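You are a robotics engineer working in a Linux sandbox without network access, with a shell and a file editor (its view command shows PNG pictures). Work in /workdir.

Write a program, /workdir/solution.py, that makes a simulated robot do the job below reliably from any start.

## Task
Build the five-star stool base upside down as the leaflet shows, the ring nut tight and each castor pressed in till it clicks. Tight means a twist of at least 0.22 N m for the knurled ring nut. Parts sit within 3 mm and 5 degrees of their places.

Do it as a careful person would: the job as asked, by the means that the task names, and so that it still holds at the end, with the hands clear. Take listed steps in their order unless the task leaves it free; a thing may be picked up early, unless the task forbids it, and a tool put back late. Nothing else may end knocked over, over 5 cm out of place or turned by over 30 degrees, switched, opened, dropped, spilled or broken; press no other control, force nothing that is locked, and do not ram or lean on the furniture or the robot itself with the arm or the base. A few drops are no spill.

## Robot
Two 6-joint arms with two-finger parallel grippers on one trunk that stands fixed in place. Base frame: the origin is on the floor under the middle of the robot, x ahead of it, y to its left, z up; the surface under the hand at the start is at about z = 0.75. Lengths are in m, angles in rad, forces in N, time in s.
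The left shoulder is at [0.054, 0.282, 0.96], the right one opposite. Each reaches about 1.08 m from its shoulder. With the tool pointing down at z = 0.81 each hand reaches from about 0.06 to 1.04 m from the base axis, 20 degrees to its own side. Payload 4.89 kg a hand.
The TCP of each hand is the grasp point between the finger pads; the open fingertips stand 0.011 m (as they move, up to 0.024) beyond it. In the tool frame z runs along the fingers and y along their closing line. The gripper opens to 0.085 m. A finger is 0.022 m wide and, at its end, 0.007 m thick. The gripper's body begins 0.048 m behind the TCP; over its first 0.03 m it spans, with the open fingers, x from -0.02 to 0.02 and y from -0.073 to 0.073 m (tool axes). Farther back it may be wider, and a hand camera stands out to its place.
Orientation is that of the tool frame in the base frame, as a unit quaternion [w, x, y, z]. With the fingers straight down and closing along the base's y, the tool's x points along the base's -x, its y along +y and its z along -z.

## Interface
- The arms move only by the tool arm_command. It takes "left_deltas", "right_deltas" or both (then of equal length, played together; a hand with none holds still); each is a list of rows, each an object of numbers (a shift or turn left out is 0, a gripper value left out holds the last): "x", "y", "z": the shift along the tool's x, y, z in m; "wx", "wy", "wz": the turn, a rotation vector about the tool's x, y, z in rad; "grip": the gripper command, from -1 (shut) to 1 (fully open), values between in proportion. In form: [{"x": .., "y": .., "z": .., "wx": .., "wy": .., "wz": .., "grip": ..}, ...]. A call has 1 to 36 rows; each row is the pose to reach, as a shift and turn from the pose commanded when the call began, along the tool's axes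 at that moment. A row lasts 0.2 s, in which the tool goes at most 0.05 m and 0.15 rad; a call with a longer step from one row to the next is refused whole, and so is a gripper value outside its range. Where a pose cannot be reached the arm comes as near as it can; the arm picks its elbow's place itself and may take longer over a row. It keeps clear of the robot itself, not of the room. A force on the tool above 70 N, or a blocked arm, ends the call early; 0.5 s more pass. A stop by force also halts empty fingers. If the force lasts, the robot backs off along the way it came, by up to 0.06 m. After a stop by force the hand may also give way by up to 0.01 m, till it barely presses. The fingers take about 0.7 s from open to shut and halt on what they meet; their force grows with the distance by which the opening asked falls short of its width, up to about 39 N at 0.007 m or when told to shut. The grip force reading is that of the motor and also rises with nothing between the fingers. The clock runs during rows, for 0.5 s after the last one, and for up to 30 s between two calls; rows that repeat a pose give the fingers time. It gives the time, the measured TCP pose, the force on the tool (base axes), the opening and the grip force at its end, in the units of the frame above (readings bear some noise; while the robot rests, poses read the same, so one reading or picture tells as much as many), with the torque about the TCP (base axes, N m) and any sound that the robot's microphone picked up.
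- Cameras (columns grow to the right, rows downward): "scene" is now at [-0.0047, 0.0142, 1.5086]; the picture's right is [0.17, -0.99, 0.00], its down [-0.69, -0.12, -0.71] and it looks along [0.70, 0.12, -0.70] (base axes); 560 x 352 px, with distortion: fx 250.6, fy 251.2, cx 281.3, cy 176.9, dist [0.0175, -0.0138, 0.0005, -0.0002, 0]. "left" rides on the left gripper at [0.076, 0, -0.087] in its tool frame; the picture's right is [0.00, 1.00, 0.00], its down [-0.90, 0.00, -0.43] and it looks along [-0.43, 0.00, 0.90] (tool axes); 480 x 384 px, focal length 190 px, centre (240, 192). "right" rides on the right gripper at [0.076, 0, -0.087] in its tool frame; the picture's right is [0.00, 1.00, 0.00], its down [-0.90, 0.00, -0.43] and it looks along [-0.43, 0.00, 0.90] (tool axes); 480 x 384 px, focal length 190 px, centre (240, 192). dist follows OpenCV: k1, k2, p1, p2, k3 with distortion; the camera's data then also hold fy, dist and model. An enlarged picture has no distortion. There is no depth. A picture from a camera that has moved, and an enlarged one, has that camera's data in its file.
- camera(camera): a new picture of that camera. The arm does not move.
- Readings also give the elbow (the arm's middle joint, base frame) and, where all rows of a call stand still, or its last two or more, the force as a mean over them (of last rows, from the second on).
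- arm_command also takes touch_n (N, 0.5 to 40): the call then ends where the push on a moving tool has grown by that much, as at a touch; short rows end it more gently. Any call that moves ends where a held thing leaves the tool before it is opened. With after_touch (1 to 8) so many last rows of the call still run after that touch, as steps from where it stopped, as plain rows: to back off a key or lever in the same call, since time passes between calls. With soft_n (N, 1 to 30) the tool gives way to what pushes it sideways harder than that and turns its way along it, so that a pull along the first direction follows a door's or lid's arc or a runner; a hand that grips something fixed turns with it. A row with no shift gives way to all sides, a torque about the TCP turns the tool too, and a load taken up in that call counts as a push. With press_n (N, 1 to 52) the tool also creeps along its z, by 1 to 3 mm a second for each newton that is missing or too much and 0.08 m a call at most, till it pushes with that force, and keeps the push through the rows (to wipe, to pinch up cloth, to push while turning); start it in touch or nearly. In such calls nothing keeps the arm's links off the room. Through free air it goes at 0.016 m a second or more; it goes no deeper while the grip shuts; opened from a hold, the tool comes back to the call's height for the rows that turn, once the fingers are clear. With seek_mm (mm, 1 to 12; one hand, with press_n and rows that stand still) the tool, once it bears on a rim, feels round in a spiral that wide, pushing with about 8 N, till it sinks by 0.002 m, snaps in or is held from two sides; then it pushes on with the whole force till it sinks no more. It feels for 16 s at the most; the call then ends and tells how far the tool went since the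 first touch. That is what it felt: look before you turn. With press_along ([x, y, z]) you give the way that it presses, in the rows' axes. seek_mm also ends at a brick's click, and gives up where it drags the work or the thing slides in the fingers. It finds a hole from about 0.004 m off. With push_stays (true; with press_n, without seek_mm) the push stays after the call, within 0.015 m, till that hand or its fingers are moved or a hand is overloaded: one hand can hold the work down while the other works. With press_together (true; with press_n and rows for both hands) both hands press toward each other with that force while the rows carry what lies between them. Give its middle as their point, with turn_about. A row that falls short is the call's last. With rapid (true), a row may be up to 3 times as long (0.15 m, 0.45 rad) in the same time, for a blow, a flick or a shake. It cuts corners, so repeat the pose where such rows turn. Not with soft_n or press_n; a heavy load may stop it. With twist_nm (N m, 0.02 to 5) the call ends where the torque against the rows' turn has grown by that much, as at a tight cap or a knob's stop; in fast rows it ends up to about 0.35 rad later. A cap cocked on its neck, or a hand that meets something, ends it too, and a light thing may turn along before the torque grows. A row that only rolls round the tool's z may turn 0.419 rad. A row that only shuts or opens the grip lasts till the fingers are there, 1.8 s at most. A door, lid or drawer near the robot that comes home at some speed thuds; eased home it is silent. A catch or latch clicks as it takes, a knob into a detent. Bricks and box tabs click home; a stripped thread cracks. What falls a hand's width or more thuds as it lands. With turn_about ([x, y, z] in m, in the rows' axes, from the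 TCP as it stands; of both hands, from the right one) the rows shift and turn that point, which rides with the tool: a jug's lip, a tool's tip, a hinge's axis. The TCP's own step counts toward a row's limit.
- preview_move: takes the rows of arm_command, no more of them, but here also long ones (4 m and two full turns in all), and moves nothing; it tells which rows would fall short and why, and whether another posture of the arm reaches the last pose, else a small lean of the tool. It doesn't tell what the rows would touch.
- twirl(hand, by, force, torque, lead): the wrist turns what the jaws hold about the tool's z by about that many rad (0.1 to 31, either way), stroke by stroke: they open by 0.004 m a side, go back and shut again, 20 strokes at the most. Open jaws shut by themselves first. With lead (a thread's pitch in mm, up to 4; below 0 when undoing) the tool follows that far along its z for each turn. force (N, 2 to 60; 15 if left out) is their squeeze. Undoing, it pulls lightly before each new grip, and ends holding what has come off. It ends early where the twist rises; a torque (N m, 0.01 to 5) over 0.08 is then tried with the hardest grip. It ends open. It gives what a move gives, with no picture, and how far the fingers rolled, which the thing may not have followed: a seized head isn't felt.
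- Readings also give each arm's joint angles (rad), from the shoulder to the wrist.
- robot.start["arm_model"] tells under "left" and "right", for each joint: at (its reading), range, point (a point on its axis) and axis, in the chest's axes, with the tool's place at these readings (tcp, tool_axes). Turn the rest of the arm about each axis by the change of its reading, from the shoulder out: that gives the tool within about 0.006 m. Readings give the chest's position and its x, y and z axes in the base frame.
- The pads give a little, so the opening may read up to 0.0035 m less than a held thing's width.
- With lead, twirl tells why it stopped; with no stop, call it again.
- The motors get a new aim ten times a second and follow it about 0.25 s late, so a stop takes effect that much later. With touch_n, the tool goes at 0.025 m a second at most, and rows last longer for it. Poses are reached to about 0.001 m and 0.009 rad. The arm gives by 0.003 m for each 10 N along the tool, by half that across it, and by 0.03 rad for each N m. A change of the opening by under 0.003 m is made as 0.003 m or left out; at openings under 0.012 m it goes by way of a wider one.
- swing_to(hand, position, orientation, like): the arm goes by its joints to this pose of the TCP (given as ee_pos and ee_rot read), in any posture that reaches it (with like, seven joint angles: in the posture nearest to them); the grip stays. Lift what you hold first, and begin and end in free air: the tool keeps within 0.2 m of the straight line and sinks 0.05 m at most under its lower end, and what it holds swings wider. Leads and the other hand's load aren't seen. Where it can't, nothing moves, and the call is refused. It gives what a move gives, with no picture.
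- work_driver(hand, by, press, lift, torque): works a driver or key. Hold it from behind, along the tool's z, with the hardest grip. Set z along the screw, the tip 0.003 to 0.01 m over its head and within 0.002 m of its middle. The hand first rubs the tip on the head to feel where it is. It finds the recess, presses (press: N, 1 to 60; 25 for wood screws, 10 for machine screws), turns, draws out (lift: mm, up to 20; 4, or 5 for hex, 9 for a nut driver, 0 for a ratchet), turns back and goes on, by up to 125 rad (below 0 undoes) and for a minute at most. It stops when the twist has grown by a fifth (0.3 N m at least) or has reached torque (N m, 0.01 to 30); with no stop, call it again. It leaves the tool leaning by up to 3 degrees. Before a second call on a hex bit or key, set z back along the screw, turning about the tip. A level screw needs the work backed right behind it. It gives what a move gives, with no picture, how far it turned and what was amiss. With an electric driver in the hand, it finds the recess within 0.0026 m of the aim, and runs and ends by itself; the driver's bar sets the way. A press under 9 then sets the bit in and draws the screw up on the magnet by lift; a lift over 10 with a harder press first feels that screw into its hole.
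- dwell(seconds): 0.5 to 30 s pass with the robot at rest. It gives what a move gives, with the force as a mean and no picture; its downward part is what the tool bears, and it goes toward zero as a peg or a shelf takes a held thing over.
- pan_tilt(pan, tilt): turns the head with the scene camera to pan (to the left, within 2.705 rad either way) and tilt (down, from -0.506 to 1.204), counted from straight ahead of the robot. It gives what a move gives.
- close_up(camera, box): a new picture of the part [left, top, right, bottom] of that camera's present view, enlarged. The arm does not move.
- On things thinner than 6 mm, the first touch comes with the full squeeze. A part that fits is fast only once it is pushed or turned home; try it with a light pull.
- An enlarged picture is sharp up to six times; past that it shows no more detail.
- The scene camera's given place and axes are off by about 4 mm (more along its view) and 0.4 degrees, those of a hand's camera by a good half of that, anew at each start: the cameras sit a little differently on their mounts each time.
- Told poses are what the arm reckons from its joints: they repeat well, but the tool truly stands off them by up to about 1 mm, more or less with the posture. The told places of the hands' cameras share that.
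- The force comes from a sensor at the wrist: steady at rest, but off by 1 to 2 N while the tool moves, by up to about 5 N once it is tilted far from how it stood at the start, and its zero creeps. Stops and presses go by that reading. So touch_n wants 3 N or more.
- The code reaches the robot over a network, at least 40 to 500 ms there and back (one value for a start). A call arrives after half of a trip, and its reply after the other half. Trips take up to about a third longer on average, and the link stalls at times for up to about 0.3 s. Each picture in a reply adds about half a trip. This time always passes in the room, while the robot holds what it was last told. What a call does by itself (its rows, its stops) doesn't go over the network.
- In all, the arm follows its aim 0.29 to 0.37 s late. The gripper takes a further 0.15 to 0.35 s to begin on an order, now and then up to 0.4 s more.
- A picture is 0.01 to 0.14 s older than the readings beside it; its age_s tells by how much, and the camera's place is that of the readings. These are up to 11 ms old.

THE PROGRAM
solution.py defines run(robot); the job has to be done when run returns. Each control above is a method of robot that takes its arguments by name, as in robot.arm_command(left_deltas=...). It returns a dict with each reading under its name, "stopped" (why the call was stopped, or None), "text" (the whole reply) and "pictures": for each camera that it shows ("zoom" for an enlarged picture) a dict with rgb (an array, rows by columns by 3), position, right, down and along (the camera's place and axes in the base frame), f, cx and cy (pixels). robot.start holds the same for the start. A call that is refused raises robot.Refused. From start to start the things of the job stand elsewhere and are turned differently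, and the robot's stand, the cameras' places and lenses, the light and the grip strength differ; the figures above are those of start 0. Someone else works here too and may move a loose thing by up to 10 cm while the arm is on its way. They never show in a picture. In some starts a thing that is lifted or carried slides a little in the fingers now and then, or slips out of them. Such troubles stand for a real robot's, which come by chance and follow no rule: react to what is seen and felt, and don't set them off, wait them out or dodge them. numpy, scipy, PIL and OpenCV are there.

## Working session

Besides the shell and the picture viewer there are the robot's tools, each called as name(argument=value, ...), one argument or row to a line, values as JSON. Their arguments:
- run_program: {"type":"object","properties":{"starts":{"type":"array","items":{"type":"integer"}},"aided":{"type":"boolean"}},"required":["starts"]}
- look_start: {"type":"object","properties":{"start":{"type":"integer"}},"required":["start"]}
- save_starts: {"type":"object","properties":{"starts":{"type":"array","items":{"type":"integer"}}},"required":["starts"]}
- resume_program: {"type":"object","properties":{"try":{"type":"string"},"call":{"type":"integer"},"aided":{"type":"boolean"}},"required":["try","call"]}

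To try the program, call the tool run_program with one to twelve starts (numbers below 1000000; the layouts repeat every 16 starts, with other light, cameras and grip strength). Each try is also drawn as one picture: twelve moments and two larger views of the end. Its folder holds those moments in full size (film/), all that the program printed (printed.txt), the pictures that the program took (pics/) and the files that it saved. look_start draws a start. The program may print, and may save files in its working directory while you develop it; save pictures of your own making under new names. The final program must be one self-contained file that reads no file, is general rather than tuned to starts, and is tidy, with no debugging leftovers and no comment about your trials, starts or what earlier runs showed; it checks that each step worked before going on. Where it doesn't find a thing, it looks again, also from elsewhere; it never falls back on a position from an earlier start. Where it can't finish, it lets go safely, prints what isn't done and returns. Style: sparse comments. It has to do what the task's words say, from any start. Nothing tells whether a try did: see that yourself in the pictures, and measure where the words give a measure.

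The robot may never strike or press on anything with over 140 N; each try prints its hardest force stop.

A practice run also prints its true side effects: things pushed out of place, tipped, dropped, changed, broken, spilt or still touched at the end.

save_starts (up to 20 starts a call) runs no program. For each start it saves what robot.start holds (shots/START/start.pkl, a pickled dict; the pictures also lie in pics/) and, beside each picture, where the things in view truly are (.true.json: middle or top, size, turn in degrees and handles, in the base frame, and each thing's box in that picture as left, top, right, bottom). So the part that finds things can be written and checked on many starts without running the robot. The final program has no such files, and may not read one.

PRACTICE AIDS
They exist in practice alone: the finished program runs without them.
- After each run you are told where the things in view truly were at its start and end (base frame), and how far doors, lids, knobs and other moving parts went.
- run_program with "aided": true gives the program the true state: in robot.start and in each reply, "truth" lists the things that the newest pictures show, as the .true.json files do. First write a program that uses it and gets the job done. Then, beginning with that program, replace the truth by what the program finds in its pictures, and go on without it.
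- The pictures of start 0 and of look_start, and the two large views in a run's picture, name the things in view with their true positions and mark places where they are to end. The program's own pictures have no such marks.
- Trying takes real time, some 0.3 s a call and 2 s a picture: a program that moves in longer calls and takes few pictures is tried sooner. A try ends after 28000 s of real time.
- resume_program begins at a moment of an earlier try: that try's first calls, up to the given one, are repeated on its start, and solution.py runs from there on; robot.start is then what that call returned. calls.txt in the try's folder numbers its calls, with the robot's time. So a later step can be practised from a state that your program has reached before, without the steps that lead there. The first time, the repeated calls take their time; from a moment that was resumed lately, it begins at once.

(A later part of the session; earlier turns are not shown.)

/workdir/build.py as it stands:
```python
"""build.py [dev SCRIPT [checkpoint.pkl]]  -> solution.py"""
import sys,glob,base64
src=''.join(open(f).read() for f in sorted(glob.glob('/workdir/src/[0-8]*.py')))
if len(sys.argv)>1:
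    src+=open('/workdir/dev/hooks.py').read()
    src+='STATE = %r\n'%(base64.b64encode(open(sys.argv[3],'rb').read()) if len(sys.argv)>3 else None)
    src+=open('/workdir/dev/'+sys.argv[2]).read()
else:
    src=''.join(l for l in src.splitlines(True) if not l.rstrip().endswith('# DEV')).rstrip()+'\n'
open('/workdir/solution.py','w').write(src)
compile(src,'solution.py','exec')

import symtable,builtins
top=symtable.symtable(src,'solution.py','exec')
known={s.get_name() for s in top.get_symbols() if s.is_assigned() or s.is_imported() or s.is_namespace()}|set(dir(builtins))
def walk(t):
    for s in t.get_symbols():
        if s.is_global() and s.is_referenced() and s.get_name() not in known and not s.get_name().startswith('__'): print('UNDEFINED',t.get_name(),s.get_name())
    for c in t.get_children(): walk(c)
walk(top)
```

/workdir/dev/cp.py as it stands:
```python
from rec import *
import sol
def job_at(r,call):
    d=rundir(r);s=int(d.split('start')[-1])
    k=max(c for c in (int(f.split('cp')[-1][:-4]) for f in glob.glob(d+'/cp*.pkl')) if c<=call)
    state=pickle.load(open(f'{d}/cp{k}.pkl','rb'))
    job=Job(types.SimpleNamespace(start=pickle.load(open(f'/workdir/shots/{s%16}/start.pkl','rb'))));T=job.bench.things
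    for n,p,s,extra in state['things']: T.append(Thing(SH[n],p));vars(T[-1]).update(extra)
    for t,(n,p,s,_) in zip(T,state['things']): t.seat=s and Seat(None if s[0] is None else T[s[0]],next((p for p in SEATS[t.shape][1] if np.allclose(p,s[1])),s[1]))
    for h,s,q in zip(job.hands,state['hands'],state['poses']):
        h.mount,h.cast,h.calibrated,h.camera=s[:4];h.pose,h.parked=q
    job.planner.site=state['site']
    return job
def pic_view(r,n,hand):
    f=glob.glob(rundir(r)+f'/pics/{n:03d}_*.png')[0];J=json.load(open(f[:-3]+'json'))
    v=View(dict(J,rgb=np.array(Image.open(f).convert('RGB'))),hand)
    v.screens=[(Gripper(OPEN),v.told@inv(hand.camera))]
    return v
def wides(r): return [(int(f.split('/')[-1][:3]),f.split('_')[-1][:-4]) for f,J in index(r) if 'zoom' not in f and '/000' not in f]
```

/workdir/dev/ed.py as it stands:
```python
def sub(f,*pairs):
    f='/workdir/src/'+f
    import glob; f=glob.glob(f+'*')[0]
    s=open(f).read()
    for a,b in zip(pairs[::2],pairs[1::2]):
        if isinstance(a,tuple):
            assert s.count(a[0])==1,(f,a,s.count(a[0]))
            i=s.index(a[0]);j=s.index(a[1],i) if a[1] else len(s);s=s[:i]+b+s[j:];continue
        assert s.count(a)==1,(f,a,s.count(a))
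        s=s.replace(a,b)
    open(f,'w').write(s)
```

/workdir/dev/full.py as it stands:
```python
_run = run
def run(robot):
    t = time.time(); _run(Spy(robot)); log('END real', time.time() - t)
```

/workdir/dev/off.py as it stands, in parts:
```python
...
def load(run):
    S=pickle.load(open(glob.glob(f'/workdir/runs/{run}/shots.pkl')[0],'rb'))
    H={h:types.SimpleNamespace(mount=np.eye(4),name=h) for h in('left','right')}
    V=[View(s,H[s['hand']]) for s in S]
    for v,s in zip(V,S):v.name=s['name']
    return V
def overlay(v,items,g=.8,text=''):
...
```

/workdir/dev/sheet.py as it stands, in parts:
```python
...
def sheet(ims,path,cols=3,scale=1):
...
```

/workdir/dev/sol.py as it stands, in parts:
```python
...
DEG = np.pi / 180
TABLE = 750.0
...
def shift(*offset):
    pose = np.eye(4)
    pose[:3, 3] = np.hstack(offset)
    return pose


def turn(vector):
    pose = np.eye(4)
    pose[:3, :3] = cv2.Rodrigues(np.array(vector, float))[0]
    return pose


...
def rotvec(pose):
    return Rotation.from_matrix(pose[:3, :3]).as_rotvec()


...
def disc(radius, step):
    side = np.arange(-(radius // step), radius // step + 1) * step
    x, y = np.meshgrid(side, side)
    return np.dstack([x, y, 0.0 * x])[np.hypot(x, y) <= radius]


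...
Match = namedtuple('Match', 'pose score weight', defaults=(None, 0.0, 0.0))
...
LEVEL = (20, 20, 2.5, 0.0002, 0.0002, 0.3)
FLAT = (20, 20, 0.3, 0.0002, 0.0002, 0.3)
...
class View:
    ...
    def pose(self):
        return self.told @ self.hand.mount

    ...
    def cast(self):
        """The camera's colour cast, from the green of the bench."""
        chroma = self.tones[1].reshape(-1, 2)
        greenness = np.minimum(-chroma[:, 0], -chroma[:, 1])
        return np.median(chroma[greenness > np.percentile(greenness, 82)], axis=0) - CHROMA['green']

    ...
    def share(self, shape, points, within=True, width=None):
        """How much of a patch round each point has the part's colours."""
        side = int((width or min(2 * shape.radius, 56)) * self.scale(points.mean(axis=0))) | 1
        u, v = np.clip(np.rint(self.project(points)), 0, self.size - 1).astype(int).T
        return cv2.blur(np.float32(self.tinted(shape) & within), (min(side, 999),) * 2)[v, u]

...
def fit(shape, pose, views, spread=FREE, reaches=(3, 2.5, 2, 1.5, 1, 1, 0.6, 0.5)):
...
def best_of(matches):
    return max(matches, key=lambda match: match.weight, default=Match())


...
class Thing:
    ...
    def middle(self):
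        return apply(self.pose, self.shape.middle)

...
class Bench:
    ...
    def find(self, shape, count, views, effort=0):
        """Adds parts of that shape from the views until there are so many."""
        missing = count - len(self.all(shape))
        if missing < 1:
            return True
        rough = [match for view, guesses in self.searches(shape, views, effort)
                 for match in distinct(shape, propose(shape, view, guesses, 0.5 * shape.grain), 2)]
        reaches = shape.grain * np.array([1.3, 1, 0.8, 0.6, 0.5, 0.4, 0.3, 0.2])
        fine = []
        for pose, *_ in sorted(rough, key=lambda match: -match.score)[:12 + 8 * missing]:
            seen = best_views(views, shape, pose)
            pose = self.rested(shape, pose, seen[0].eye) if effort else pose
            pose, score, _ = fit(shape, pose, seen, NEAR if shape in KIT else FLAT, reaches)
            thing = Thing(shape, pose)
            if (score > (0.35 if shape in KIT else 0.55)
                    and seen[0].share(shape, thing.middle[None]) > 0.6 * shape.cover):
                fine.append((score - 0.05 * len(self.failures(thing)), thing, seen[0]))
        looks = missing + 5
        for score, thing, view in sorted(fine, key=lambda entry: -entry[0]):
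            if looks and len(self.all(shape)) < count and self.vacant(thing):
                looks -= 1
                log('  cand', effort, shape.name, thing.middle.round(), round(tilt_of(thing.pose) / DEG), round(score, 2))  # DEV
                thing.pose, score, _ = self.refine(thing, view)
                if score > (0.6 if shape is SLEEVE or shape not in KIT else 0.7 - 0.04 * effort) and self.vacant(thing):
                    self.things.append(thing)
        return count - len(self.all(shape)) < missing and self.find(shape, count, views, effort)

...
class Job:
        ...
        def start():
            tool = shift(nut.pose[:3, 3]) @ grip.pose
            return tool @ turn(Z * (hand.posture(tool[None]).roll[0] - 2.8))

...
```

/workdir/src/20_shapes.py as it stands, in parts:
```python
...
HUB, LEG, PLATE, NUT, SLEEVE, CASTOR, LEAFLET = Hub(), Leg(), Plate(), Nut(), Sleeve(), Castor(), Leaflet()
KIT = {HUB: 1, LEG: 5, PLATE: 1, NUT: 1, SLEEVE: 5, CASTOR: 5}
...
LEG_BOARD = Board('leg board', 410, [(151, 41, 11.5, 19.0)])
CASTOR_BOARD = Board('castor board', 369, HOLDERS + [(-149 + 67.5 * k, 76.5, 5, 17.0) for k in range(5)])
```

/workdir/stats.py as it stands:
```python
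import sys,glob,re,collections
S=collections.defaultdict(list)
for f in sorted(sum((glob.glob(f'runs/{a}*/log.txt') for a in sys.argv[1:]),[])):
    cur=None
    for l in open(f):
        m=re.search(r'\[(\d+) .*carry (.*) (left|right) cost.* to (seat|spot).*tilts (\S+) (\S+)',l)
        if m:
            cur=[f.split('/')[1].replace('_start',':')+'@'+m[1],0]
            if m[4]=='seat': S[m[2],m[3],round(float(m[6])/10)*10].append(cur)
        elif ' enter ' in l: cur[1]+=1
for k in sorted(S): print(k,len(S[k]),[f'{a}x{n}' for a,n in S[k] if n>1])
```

View /workdir/runs/049_start116/film.png

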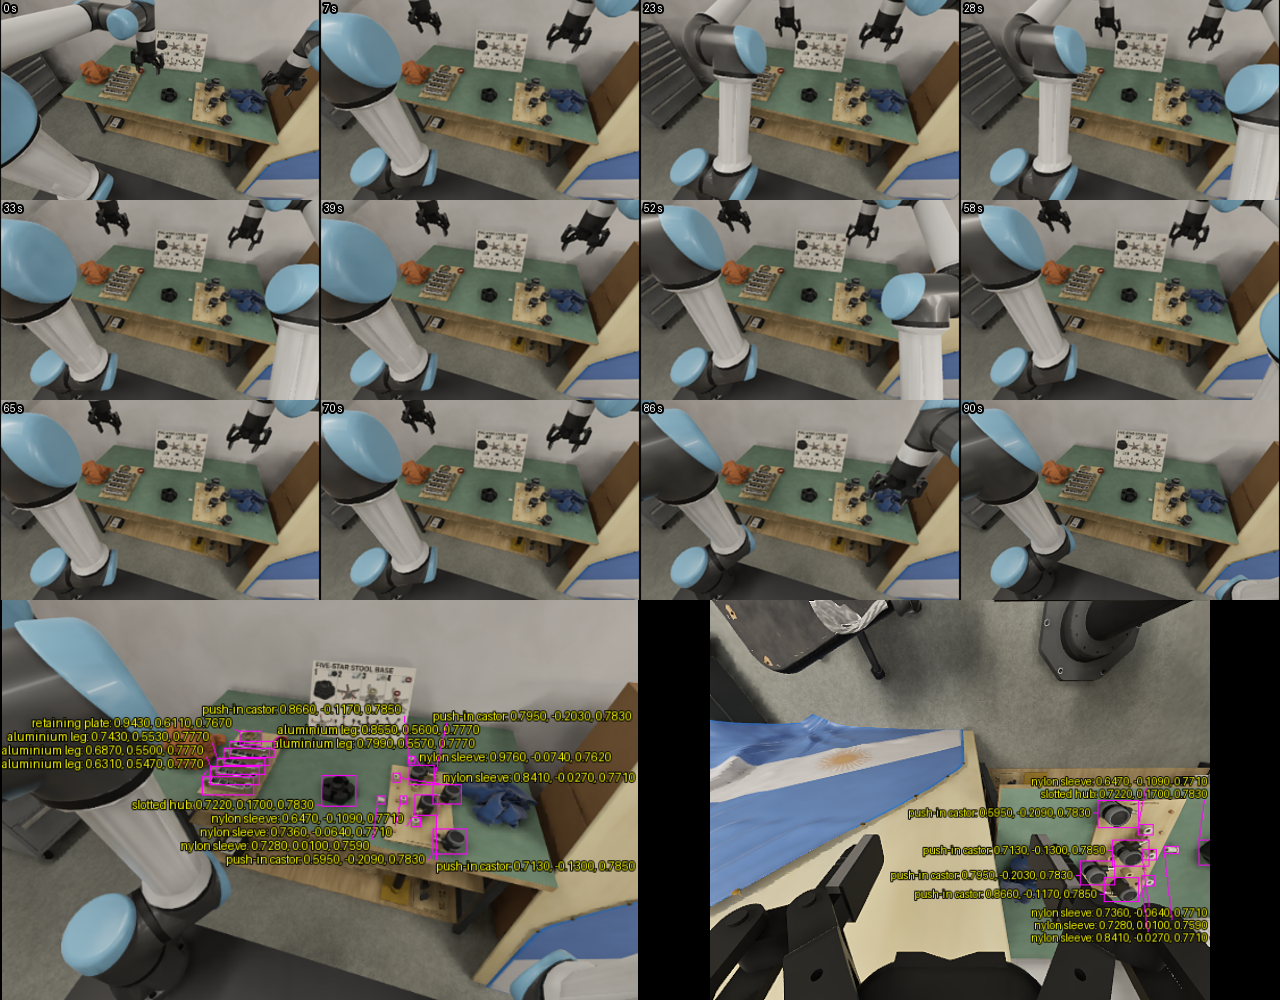

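```bash
cd /workdir && mkdir -p keep && cp -r runs/049_start116 keep/ && grep -h "cand 0 castor board" runs/0[34]*/log.txt | awk '{print $NF}' | sort -n | tr '\n' ' '; echo; grep -h "cand 0 leg board" runs/0[34]*/log.txt | awk '{print $NF}' | sort -n | head -12 | tr '\n' ' '; echo; grep -h "cand 0 leaflet" runs/0[34]*/log.txt | awk '{print $NF}' | sort -n | head -12 | tr '\n' ' '; cd dev && cat rec.py | head -40; cat > q.py <<'E'
from cp import *
r='049_start116'
job=Job(types.SimpleNamespace(start=pickle.load(open('/workdir/shots/4/start.pkl','rb'))))
ims=[]
for n,h in wides(r):
    if h!='right': continue
    v=pic_view(r,n,job.right); job.right.cast=v.cast()
    m=best_of(fit(CASTOR_BOARD,shift(753+dx,-120+dy,750)@turn(Z*a*DEG),[v],FLAT) for a in range(-6,7,2) for dx in (-6,0,6) for dy in (-6,0,6))
    print(n,m.score,m.pose[:3,3],rotvec(m.pose)/DEG,v.noise,v.share(CASTOR_BOARD,m.pose[None,:3,3]),job.right.cast)
    if len(ims)<2: ims.append(overlay(v,[(CASTOR_BOARD,m.pose)],text=str(n)))
sheet(ims,'/workdir/pics/a.png',2,2)
E
python3 q.py
```

```text
0.57 0.58 0.58 0.67 0.68 0.7 0.71 0.71 0.71 0.71 0.72 0.72 0.72 0.73 0.73 0.73 0.73 0.73 0.74 0.74 0.74 0.74 0.74 0.74 0.74 0.74 0.74 0.74 0.75 0.75 0.75 0.75 0.75 0.75 0.75 0.75 0.75 0.75 0.75 0.76 0.76 0.76 0.76 0.76 0.76 0.76 0.76 0.76 0.76 0.76 0.76 0.76 0.76 0.76 0.76 0.76 0.76 0.77 0.77 0.77 0.77 0.77 0.77 0.77 0.77 0.77 0.77 0.78 0.78 0.78 0.78 0.78 0.78 0.79 0.79 0.79 0.79 0.79 0.79 0.79 0.79 0.8 0.8 0.8 0.8 0.8 0.8 0.8 0.8 0.8 0.8 0.8 0.8 0.8 0.8 0.81 0.81 0.81 0.81 0.81 0.81 0.81 0.81 0.82 0.82 0.82 0.82 0.82 0.82 0.82 0.82 0.82 0.82 0.82 0.82 0.82 0.82 0.82 0.82 0.83 0.83 0.83 0.83 0.83 0.83 0.83 0.83 0.83 0.84 0.84 0.84 0.84 0.84 0.84 0.84 0.84 0.84 0.84 0.84 0.84 0.84 0.84 0.84 0.85 0.85 0.85 0.85 0.85 0.85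 0.85 0.85 0.85 0.85 0.85 0.85 0.85 0.85 0.86 0.86 0.86 0.86 0.86 0.86 0.86 0.86 0.86 0.88 0.88 0.88 0.88 0.88 0.89 
0.78 0.81 0.81 0.81 0.81 0.82 0.83 0.83 0.83 0.83 0.83 0.83 
0.71 0.8 0.8 0.83 0.83 0.86 0.86 0.87 0.87 0.87 0.87 0.87 from off import *
import os
SH={s.name:s for s in (*KIT,LEAFLET,LEG_BOARD,CASTOR_BOARD)}
def rundir(r): return glob.glob(f'/workdir/runs/{r}*')[0]
def records(r): return pickle.load(open(rundir(r)+'/records.pkl','rb'))
import json,functools
@functools.cache
def index(r): return [(f[:-4]+'png',json.load(open(f))) for f in sorted(glob.glob(rundir(r)+'/pics/*.json')) if 'true' not in f]
def view_of(r,R):
    P=R['pic']
    f=min(index(r),key=lambda e:norm(np.array(e[1]['position'])-P['position'])*1000+abs(e[1].get('f',0)-P['f'])+abs(e[1]['cx']-P['cx'])+abs(e[1]['cy']-P['cy'])+abs(e[1].get('age_s',0)-P.get('age_s',0)))[0]
    v=View(dict(R['pic'],rgb=np.array(Image.open(f).convert('RGB'))),types.SimpleNamespace(mount=R['mount'],cast=R['cast'],load=None))
    v.screens=[(SH[s] if isinstance(s,str) else Gripper(s),p) for s,p in R['screens']]
    return v
if __name__=='__main__':
    r=sys.argv[1];A=records(r);ims=[]
    for k in map(int,sys.argv[2:]):
        R=A[k];v=view_of(r,R);ims.append(overlay(v,[(SH[R['shape']],R['pose'])],text=f"{k} {R['shape']} {R['score']:.2f}"))
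    sheet(ims,'../pics/a.png',3 if len(ims)>4 else 2,1 if len(ims)>4 else 1.4)
9 0.5510835913312694 [ 753.99 -120.33  750.02] [ 0.   -0.    2.64] 3.8447545 [0.58] [ 0.02 -0.09]
22 0.5479876160990712 [ 754.4  -120.72  750.02] [ 0.   -0.    2.64] 3.9332047 [0.62] [ 0.02 -0.09]
35 0.5294117647058824 [ 751.8  -122.15  750.03] [ 0.   -0.    3.46] 3.9417694 [0.71] [ 0.02 -0.09]
49 0.5913312693498453 [ 753.33 -120.    750.02] [ 0.   -0.    2.54] 3.8442967 [0.48] [ 0.02 -0.09]
63 0.6470588235294118 [ 753.5  -123.06  750.04] [-0.   -0.    2.05] 4.071674 [0.84] [ 0.01 -0.09]
76 0.628482972136223 [ 753.54 -122.98  750.02] [ 0.  -0.   1.9] 3.973152 [0.69] [ 0.02 -0.09]
90 0.5572755417956656 [ 753.57 -120.43  750.02] [ 0.  -0.   2.6] 3.905749 [0.58] [ 0.02 -0.09]
103 0.5479876160990712 [ 753.46 -120.85  750.02] [ 0.   -0.    2.63] 3.9555707 [0.63] [ 0.02 -0.09]
```

View /workdir/pics/a.png

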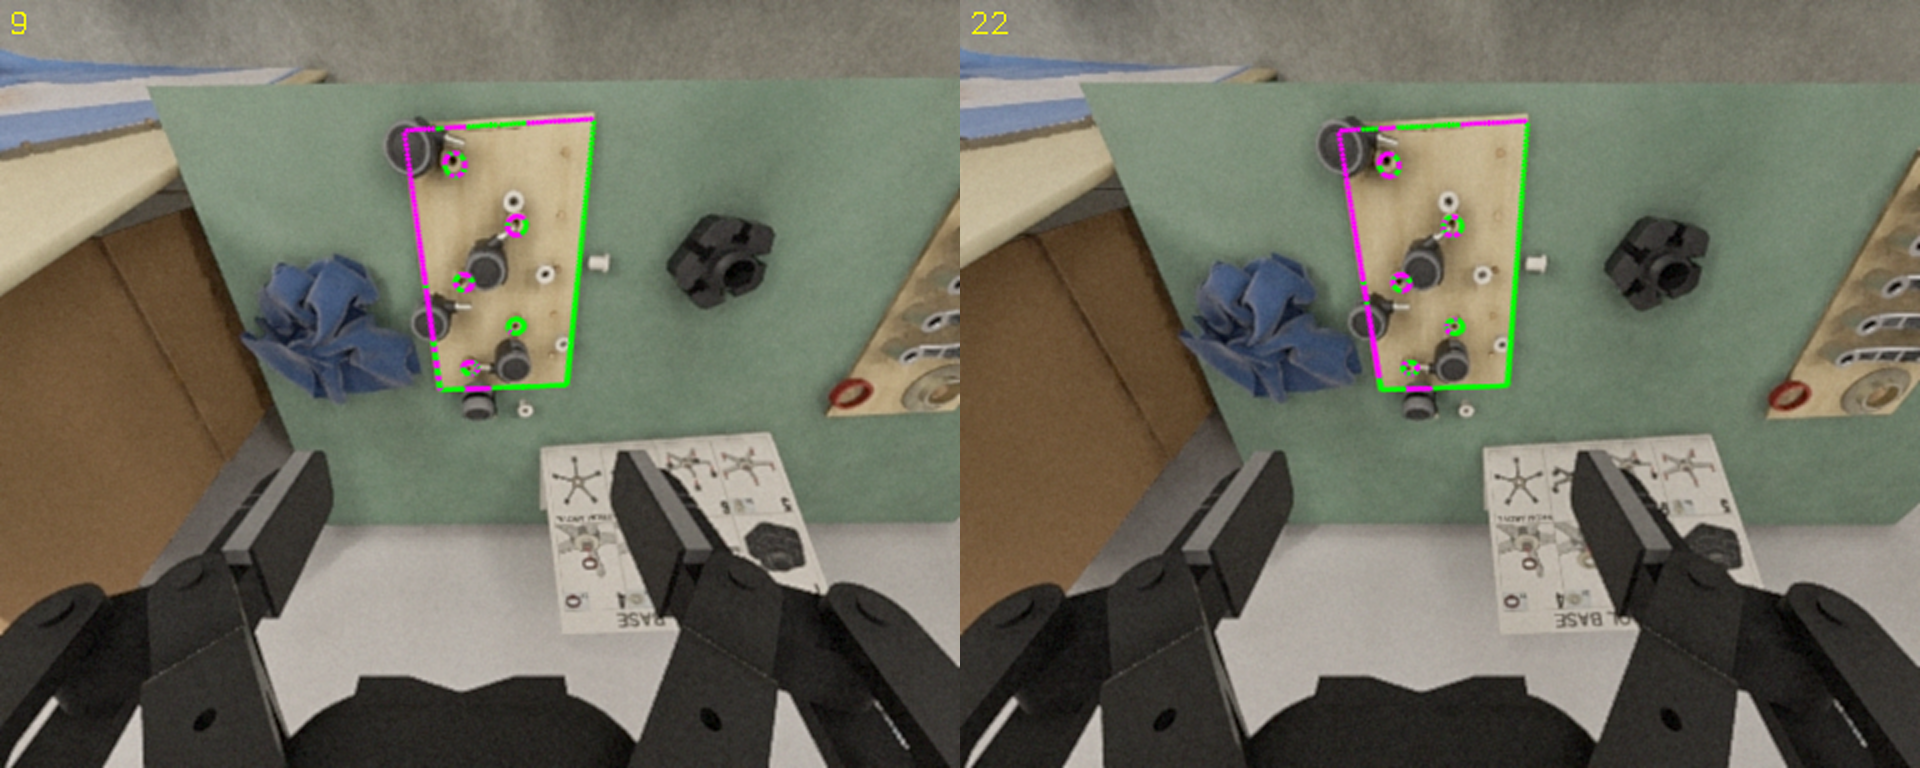

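```bash
cd /workdir && grep -h "mount" runs/04[289]*/log.txt | sed 's/^[^m]*mount//' | awk -F'[][]' '{print $2}' | awk '{print $3}' | sort -n | tr '\n' ' '; cd dev && cat off.py | head -12; cat > q.py <<'E'
from cp import *
import sys
from multiprocessing import Pool
def one(r):
    job=Job(types.SimpleNamespace(start=pickle.load(open('/workdir/shots/4/start.pkl','rb'))))
    W=wides(r)[:2]
    if len(W)<2: return None
    vs=[]
    for n,h in W:
        hand=getattr(job,h); v=pic_view(r,n,hand); hand.cast=v.cast(); vs.append(v)
    out=[]
    orig=job.bench.refine
    def ref(t,v):
        m=orig(t,v); out.append(f'{t.shape.name[:3]} {m.score:.2f} {m.pose[0,3]:.0f},{m.pose[1,3]:.0f},{m.pose[2,3]:.0f},{rotvec(m.pose)[2]/DEG:.1f}'); return m
    job.bench.refine=ref
    for s in LEG_BOARD,CASTOR_BOARD,LEAFLET:
        if not job.bench.find(s,1,vs): out.append('NOT '+s.name); break
    return r+' '+' | '.join(out)
R=[d.split('/')[-2] for d in sorted(glob.glob('/workdir/runs/04[289]*/pics'))]
with Pool(4) as p: print('\n'.join(x for x in p.map(one,R) if x))
E
python3 q.py > old.txt; cat > e1.py <<'E'
from ed import sub
sub('40',
"NEAR if shape in KIT else FLAT, reaches)", "NEAR if shape in KIT else LEVEL, reaches)",
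"            return best_of(fit(shape, shift(step) @ thing.pose, [view], FLAT) for step in disc(9, 6))\n",
"""            pose, score, _ = best_of(fit(shape, shift(step) @ thing.pose, [view], LEVEL) for step in disc(9, 6))
            ray = pose[:3, 3] - view.eye
            return Match(shift(ray * (TABLE - pose[2, 3]) / ray[2]) @ pose, score)
""")
E
python3 e1.py; cd ..; python3 build.py dev full.py; cd dev; python3 q.py > new.txt; paste -d'\n' old.txt new.txt | cut -c1-140
```

```text
-5.72 -3.54 -3.48 -3.21 -2.04 -1.96 -1.9 -1.44 -1.3 -0.97 -0.73 -0.6 -0.55 -0.45 -0.4 -0.04 -0.03 -0.01 c100 c101 c54 c54 c55 c56 c56 c56 c56 c57 c62 c62 c63 c63 c63 c64 c64 c64 c64 c65 c65 c65 c65 c66 c66 c66 c66 c66 c66 c66 c67 c67 c67 c68 c68 c68 c69 c69 c69 c70 c70 c71 c71 c71 c72 c73 c75 c77 c81 c82 c84 0.26 0.36 0.79 0.83 0.9 1.5 1.59 1.63 2.43 2.52 2.56 2.62 2.66 2.68 2.84 3.37 3.44 3.52 4.1 4.45 4.53 4.71 4.74 4.84 4.87 4.9 5.03 5.32 5.36 6.23 6.85 8.87 import glob,pickle,time,sys,types
src=''.join(open(f).read() for f in sorted(glob.glob('/workdir/src/[0-8]*.py')))
open("/workdir/dev/sol.py","w").write(src+"\nlog=print\ndef note(*a):pass\ndef checkpoint(*a):pass\n")
from sol import *
from sheet import *
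np.set_printoptions(precision=2,suppress=True,linewidth=200)
def load(run):
    S=pickle.load(open(glob.glob(f'/workdir/runs/{run}/shots.pkl')[0],'rb'))
    H={h:types.SimpleNamespace(mount=np.eye(4),name=h) for h in('left','right')}
    V=[View(s,H[s['hand']]) for s in S]
    for v,s in zip(V,S):v.name=s['name']
    return V
  cand 0 leg board [768. 522. 759.] 0 0.98
  cand 0 leg board [774. 553. 758.] 0 0.95
  cand 0 castor board [ 748. -163.  759.] 0 0.79
  cand 0 castor board [ 755. -115.  761.] 0 0.84
  cand 0 leaflet [1087.  264.  767.] 0 0.96
  cand 0 leaflet [1042.  191.  767.] 0 0.96
  cand 0 leg board [771. 580. 759.] 0 0.97
  cand 0 leg board [771. 475. 761.] 0 0.97
  cand 0 castor board [ 765. -115.  759.] 0 0.81
  cand 0 castor board [ 759. -216.  762.] 0 0.8
  cand 0 leaflet [1063.  182.  767.] 0 0.94
  cand 0 leaflet [1093.   81.  768.] 0 0.95
  cand 0 leg board [775. 558. 759.] 0 0.96
  cand 0 leg board [775. 558. 760.] 0 0.96
  cand 0 castor board [ 762. -114.  759.] 0 0.84
  cand 0 castor board [ 762. -114.  761.] 0 0.85
  cand 0 leaflet [1045.  194.  767.] 0 0.94
  cand 0 leaflet [1045.  194.  767.] 0 0.93
  cand 0 leg board [781. 569. 759.] 0 0.93
  cand 0 leg board [781. 570. 758.] 0 0.93
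  cand 0 castor board [ 761. -114.  759.] 0 0.85
  cand 0 castor board [ 761. -114.  758.] 0 0.84
  cand 0 leaflet [1083.  168.  767.] 0 0.86
  cand 0 leaflet [1082.  168.  768.] 0 0.86
  cand 0 leg board [769. 572. 759.] 0 0.95
  cand 0 leg board [784. 451. 756.] 0 0.93
  cand 0 castor board [ 759. -115.  759.] 0 0.86
  cand 0 castor board [ 756. -214.  760.] 0 0.76
  cand 0 leaflet [1065.  174.  767.] 0 0.8
  cand 0 leaflet [1081.  196.  767.] 0 0.71
  cand 0 leg board [791. 554. 759.] 0 0.92
  cand 0 leg board [792. 556. 762.] 0 0.93
  cand 0 leg board [774. 553. 759.] 0 0.95
  cand 0 castor board [ 751. -115.  758.] 0 0.78
  cand 0 castor board [ 755. -114.  759.] 0 0.85
  cand 0 leaflet [1097.  218.  768.] 0 0.97
  cand 0 leaflet [1042.  191.  767.] 0 0.96
  cand 0 leg board [768. 522. 762.] 0 0.98
  cand 0 leg board [771. 475. 759.] 0 0.97
  cand 0 castor board [ 748. -163.  759.] 0 0.79
  cand 0 castor board [ 759. -217.  759.] 0 0.78
  cand 0 leaflet [1085.  266.  768.] 0 0.96
  cand 0 leaflet [1094.   81.  767.] 0 0.96
  cand 0 leg board [771. 579. 761.] 0 0.97
  cand 0 leg board [771. 475. 759.] 0 0.97
  cand 0 castor board [ 764. -115.  761.] 0 0.83
  cand 0 castor board [ 754. -214.  759.] 0 0.8
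  cand 0 leaflet [1063.  182.  767.] 0 0.94
  cand 0 leaflet [1090.   85.  767.] 0 0.95
  cand 0 leg board [795. 627. 761.] 0 0.81
  cand 0 leg board [768. 522. 759.] 0 0.98
  cand 0 castor board [758. -60. 762.] 0 0.74
  cand 0 castor board [ 748. -163.  759.] 0 0.77
  cand 0 leaflet [1064.  241.  768.] 0 0.87
  cand 0 leaflet [1086.  264.  767.] 0 0.97
  cand 0 leg board [761. 571. 756.] 0 0.87
  cand 0 leg board [784. 451. 759.] 0 0.89
  cand 0 castor board [ 756. -113.  763.] 0 0.78
  cand 0 castor board [ 756. -214.  759.] 0 0.76
  cand 0 leaflet [1076.  183.  767.] 0 0.92
  cand 0 leaflet [1081.  196.  767.] 0 0.71
  cand 0 leg board [769. 572. 755.] 0 0.93
  cand 0 leg board [792. 557. 759.] 0 0.92
  cand 0 castor board [ 755. -113.  762.] 0 0.84
  cand 0 castor board [ 751. -115.  759.] 0 0.79
  cand 0 leaflet [1055.  234.  766.] 0 0.96
  cand 0 leaflet [1098.  217.  767.] 0 0.97
  cand 0 leg board [774. 526. 757.] 0 0.97
  cand 0 leg board [797. 556. 759.] 0 0.93
  cand 0 castor board [ 742. -158.  760.] 0 0.77
  cand 0 castor board [ 758. -120.  759.] 0 0.67
  cand 0 leaflet [1090.  271.  767.] 0 0.97
  cand 0 leaflet [1081.  171.  767.] 0 0.9
  cand 0 leg board [797. 556. 759.] 0 0.94
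  cand 0 leg board [783. 452. 759.] 0 0.93
  cand 0 castor board [ 752. -122.  763.] 0 0.77
  cand 0 castor board [ 756. -214.  759.] 0 0.72
  cand 0 leaflet [1081.  171.  767.] 0 0.9
  cand 0 leaflet [1085.  193.  767.] 0 0.91
  cand 0 leg board [783. 452. 758.] 0 0.94
  cand 0 leg board [785. 563. 759.] 0 0.93
  cand 0 castor board [ 756. -213.  761.] 0 0.73
  cand 0 castor board [ 760. -116.  759.] 0 0.82
  cand 0 leaflet [1085.  193.  767.] 0 0.91
  cand 0 leaflet [1076.  130.  767.] 0 0.9
  cand 0 leg board [771. 475. 759.] 0 0.97
  cand 0 leg board [768. 681. 759.] 0 0.81
  cand 0 castor board [ 753. -213.  761.] 0 0.81
  cand 0 castor board [756.  -7. 759.] 0 0.84
  cand 0 leaflet [1089.   85.  768.] 0 0.95
  cand 0 leaflet [1073.  301.  767.] 0 0.96
  cand 0 leg board [768. 522. 761.] 0 0.98
  cand 0 leg board [790. 571. 759.] 0 0.95
  cand 0 castor board [ 748. -163.  759.] 0 0.77
  cand 0 castor board [ 757. -118.  759.] 0 0.79
  cand 0 leaflet [1085.  266.  768.] 0 0.96
  cand 0 leaflet [1087.  299.  767.] 0 0.93
  cand 0 leg board [769. 572. 762.] 0 0.97
  cand 0 leg board [773. 475. 759.] 0 0.97
  cand 0 castor board [ 758. -116.  761.] 0 0.86
  cand 0 castor board [ 759. -217.  759.] 0 0.75
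  cand 0 leaflet [1065.  174.  767.] 0 0.79
  cand 0 leaflet [1096.  116.  767.] 0 0.94
  cand 0 leg board [791. 554. 759.] 0 0.93
  cand 0 leg board [794. 555. 759.] 0 0.91
  cand 0 castor board [ 754. -121.  760.] 0 0.6
  cand 0 castor board [ 751. -113.  759.] 0 0.74
  cand 0 leaflet [1074.  170.  768.] 0 0.9
  cand 0 leaflet [1093.  219.  767.] 0 0.93
  cand 0 leg board [795. 555. 757.] 0 0.93
  cand 0 leg board [771. 521. 759.] 0 0.93
  cand 0 castor board [ 751. -114.  762.] 0 0.77
  cand 0 castor board [ 757. -164.  759.] 0 0.85
  cand 0 leaflet [1093.  219.  766.] 0 0.93
  cand 0 leaflet [1068.   78.  767.] 0 0.96
  cand 0 leg board [771. 521. 756.] 0 0.95
  cand 0 leg board [795. 628. 759.] 0 0.78
  cand 0 castor board [ 757. -164.  759.] 0 0.85
  cand 0 castor board [759. -59. 759.] 0 0.75
  cand 0 leaflet [1068.   78.  767.] 0 0.96
  cand 0 leaflet [1064.  241.  767.] 0 0.88
  cand 0 leg board [785. 563. 760.] 0 0.93
  cand 0 leg board [761. 570. 759.] 0 0.86
  cand 0 castor board [ 759. -116.  760.] 0 0.82
  cand 0 castor board [ 756. -112.  759.] 0 0.75
  cand 0 leaflet [1076.  130.  767.] 0 0.9
  cand 0 leaflet [1076.  184.  767.] 0 0.92
  cand 0 leg board [769. 680. 763.] 0 0.83
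  cand 0 leg board [762. 571. 759.] 0 0.89
  cand 0 castor board [757.  -8. 762.] 0 0.84
  cand 0 castor board [ 755. -112.  759.] 0 0.84
  cand 0 leaflet [1073.  300.  768.] 0 0.96
  cand 0 leaflet [1054.  236.  767.] 0 0.96
  cand 0 leg board [790. 571. 759.] 0 0.95
  cand 0 leg board [773. 526. 759.] 0 0.96
  cand 0 castor board [ 756. -118.  761.] 0 0.79
  cand 0 castor board [ 742. -158.  759.] 0 0.76
  cand 0 leaflet [1087.  299.  767.] 0 0.93
  cand 0 leaflet [1090.  271.  767.] 0 0.97
  cand 0 leg board [773. 475. 758.] 0 0.97
  cand 0 leg board [771. 519. 759.] 0 0.97
  cand 0 castor board [ 759. -217.  760.] 0 0.76
  cand 0 castor board [ 763. -164.  759.] 0 0.81
  cand 0 leaflet [1096.  116.  767.] 0 0.94
  cand 0 leaflet [1078.   78.  767.] 0 0.97
  cand 0 leg board [771. 519. 760.] 0 0.97
  cand 0 leg board [801. 630. 759.] 0 0.84
  cand 0 castor board [ 763. -164.  760.] 0 0.82
  cand 0 castor board [761. -64. 759.] 0 0.76
  cand 0 leaflet [1077.   80.  768.] 0 0.94
  cand 0 leaflet [1066.  248.  767.] 0 0.92
  cand 0 leg board [802. 630. 759.] 0 0.84
042_start11008 leg 0.98 768,522,750,0.2 | cas 0.79 748,-163,750,-1.1 | lea 0.96 1077,265,750,-9.4
  cand 0 castor board [760. -64. 760.] 0 0.76
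042_start14003 leg 0.97 771,580,750,-0.1 | cas 0.83 765,-115,750,4.1 | lea 0.94 1053,180,750,11.9
  cand 0 leaflet [1066.  247.  767.] 0 0.92
042_start8010 leg 0.95 774,553,750,1.5 | cas 0.86 755,-114,750,0.1 | lea 0.96 1032,190,750,5.6
042_start11008 leg 0.97 769,522,750,0.1 | cas 0.79 748,-163,750,-1.1 | lea 0.96 1077,267,750,-9.4
042_start9004 leg 0.97 771,475,750,0.4 | cas 0.78 759,-216,750,0.3 | lea 0.96 1084,81,750,4.4
042_start14003 leg 0.98 772,580,750,-0.1 | cas 0.83 765,-115,750,4.1 | lea 0.94 1053,180,750,11.9
048_start100 leg 0.94 797,556,750,3.4 | cas 0.67 752,-120,750,2.4 | lea 0.90 1071,170,750,4.8
042_start8010 leg 0.96 773,553,750,1.5 | cas 0.85 755,-114,750,0.1 | lea 0.96 1032,190,750,5.6
048_start101 leg 0.93 783,452,750,2.5 | cas 0.72 756,-214,750,0.0 | lea 0.92 1076,190,750,16.2
042_start9004 leg 0.97 772,475,750,0.4 | cas 0.80 760,-217,750,0.2 | lea 0.95 1084,81,750,4.3
048_start102 leg 0.91 794,555,750,3.8 | cas 0.73 751,-113,750,4.2 | lea 0.93 1083,220,750,-5.8
048_start100 leg 0.94 797,556,750,3.4 | cas 0.79 754,-121,750,2.3 | lea 0.90 1071,170,750,4.8
048_start103 leg 0.93 771,521,750,-0.3 | cas 0.85 757,-164,750,-0.0 | lea 0.97 1058,78,750,-1.2
048_start101 leg 0.93 782,452,750,2.5 | cas 0.74 757,-214,750,0.1 | lea 0.92 1076,190,750,16.2
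048_start104 leg 0.79 795,628,750,0.3 | cas 0.76 759,-59,750,-0.2 | lea 0.89 1055,239,750,8.2
048_start102 leg 0.93 793,555,750,3.9 | cas 0.76 753,-114,750,4.3 | lea 0.93 1083,220,750,-5.9
048_start105 leg 0.86 761,570,750,-1.5 | cas 0.75 756,-112,750,0.1 | lea 0.92 1066,183,750,2.9
048_start103 leg 0.96 769,521,750,-0.2 | cas 0.85 757,-164,750,-0.0 | lea 0.97 1058,79,750,-1.3
048_start106 leg 0.97 775,558,750,1.4 | cas 0.84 762,-114,750,-0.2 | lea 0.94 1035,193,750,5.2
048_start104 leg 0.83 791,628,750,0.1 | cas 0.75 760,-59,750,-0.2 | lea 0.88 1055,238,750,8.1
048_start107 leg 0.92 781,569,750,-1.4 | cas 0.85 761,-114,750,0.1 | lea 0.86 1073,167,750,1.1
048_start105 leg 0.88 759,570,750,-1.3 | cas 0.77 758,-113,750,0.0 | lea 0.92 1066,183,750,2.9
048_start108 leg 0.97 771,475,750,0.1 | cas 0.80 754,-213,750,0.1 | lea 0.96 1080,85,750,4.1
048_start106 leg 0.96 776,558,750,1.4 | cas 0.85 763,-114,750,-0.2 | lea 0.94 1035,193,750,5.3
048_start11008 leg 0.98 768,522,750,0.2 | cas 0.76 748,-163,750,-1.1 | lea 0.97 1076,266,750,-9.4
048_start107 leg 0.94 781,569,750,-1.4 | cas 0.84 760,-114,750,0.1 | lea 0.86 1073,168,750,1.1
049_start109 leg 0.93 785,563,750,0.4 | cas 0.82 759,-116,750,-0.1 | lea 0.90 1066,130,750,-1.0
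048_start108 leg 0.97 771,475,750,0.1 | cas 0.81 754,-213,750,0.1 | lea 0.96 1081,84,750,3.9
049_start110 leg 0.81 768,681,750,-0.8 | cas 0.84 757,-7,750,-0.2 | lea 0.96 1064,302,750,-8.0
048_start11008 leg 0.98 769,522,750,0.1 | cas 0.77 748,-163,750,-1.1 | lea 0.97 1077,267,750,-9.4
049_start111 leg 0.90 762,571,750,-0.3 | cas 0.84 756,-112,750,0.0 | lea 0.96 1044,237,750,-7.5
049_start109 leg 0.94 785,563,750,0.5 | cas 0.82 760,-116,750,-0.1 | lea 0.90 1066,130,750,-1.0
049_start112 leg 0.96 773,526,750,0.3 | cas 0.76 742,-158,750,-1.2 | lea 0.97 1080,273,750,-9.2
049_start110 leg 0.83 770,681,750,-0.9 | cas 0.84 758,-7,750,-0.1 | lea 0.96 1063,301,750,-8.0
049_start113 leg 0.95 790,571,750,-3.6 | cas 0.79 757,-118,750,-0.6 | lea 0.93 1077,298,750,0.3
049_start111 leg 0.94 766,571,750,0.0 | cas 0.85 756,-113,750,0.0 | lea 0.96 1044,236,750,-7.4
049_start114 leg 0.97 773,475,750,-0.1 | cas 0.76 759,-217,750,-0.2 | lea 0.94 1086,118,750,-9.5
049_start112 leg 0.97 773,526,750,0.3 | cas 0.78 742,-158,750,-1.3 | lea 0.97 1080,273,750,-9.3
049_start115 leg 0.95 769,572,750,-0.0 | cas 0.85 759,-115,750,4.1 | lea 0.81 1057,165,750,12.3
049_start113 leg 0.95 790,571,750,-3.6 | cas 0.79 757,-118,750,-0.5 | lea 0.93 1077,298,750,0.3
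049_start116 leg 0.92 791,554,750,3.4 | NOT castor board
049_start114 leg 0.97 773,475,750,-0.1 | cas 0.75 760,-217,750,-0.2 | lea 0.94 1086,118,750,-9.6
049_start117 leg 0.91 778,451,750,2.5 | cas 0.76 756,-214,750,-0.2 | lea 0.72 1072,193,750,16.2
049_start115 leg 0.97 771,572,750,-0.0 | cas 0.86 759,-115,750,4.1 | lea 0.81 1057,165,750,12.3
049_start118 leg 0.92 792,557,750,4.1 | cas 0.79 751,-115,750,4.1 | lea 0.97 1088,218,750,-6.4
049_start116 leg 0.93 791,554,750,3.4 | cas 0.75 750,-122,750,2.7 | lea 0.90 1065,169,750,4.9
049_start119 leg 0.97 771,519,750,-0.1 | cas 0.81 763,-164,750,-0.1 | lea 0.97 1068,78,750,-1.3
049_start117 leg 0.93 783,452,750,2.5 | cas 0.77 757,-214,750,-0.2 | lea 0.72 1072,193,750,16.1
049_start120 leg 0.84 801,630,750,0.2 | cas 0.77 761,-64,750,0.0 | lea 0.92 1056,246,750,8.1
049_start118 leg 0.93 794,557,750,4.0 | cas 0.78 751,-115,750,4.0 | lea 0.96 1088,218,750,-6.3

049_start119 leg 0.97 771,519,750,-0.0 | cas 0.84 764,-164,750,-0.1 | lea 0.97 1068,80,750,-1.2

049_start120 leg 0.85 801,630,750,0.3 | cas 0.77 761,-64,750,0.0 | lea 0.92 1056,246,750,8.2
```

```bash
cd /workdir/dev && cat > e1.py <<'E'
from ed import sub
sub('40',
"""            if (score > (0.35 if shape in KIT else 0.55)
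                    and seen[0].share(shape, thing.middle[None]) > 0.6 * shape.cover):
""","""            if score > 0.35 and seen[0].share(shape, thing.middle[None]) > 0.6 * shape.cover:
""")
E
python3 e1.py; python3 q.py | grep -v cand | awk -F'|' 'NF!=3 || /NOT/'; cd ..; python3 build.py dev full.py; grep -h HEAVY runs/049*/log.txt; for d in runs/049*; do echo -n "${d##*t}:$(grep -c gauge $d/log.txt)/$(grep -c straight $d/log.txt) "; done; echo; python3 stats.py 049 | cut -c1-160 | head -30
```

```text
109:2/5 110:6/15 111:3/5 112:2/5 113:2/5 114:3/6 115:1/0 116:0/0 117:2/5 118:2/4 119:2/5 120:2/5 
('castor', 'left', 0) 4 []
('castor', 'left', 40) 2 []
('castor', 'left', 50) 19 []
('castor', 'right', 0) 8 []
('castor', 'right', 50) 23 ['049:111@457x2']
('leg', 'left', 0) 57 ['049:117@100x2']
('leg', 'left', 30) 2 []
('retaining plate', 'left', 0) 9 []
('retaining plate', 'left', 10) 1 []
('retaining plate', 'left', 30) 1 []
('ring nut', 'left', 0) 2 []
('ring nut', 'left', 10) 8 []
('ring nut', 'left', 20) 1 []
('sleeve', 'left', 0) 39 ['049:114@310x2', '049:115@324x3']
('sleeve', 'left', 10) 9 []
('sleeve', 'left', 20) 1 []
('sleeve', 'right', 0) 4 []
('sleeve', 'right', 10) 1 []
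('sleeve', 'right', 20) 1 []
```

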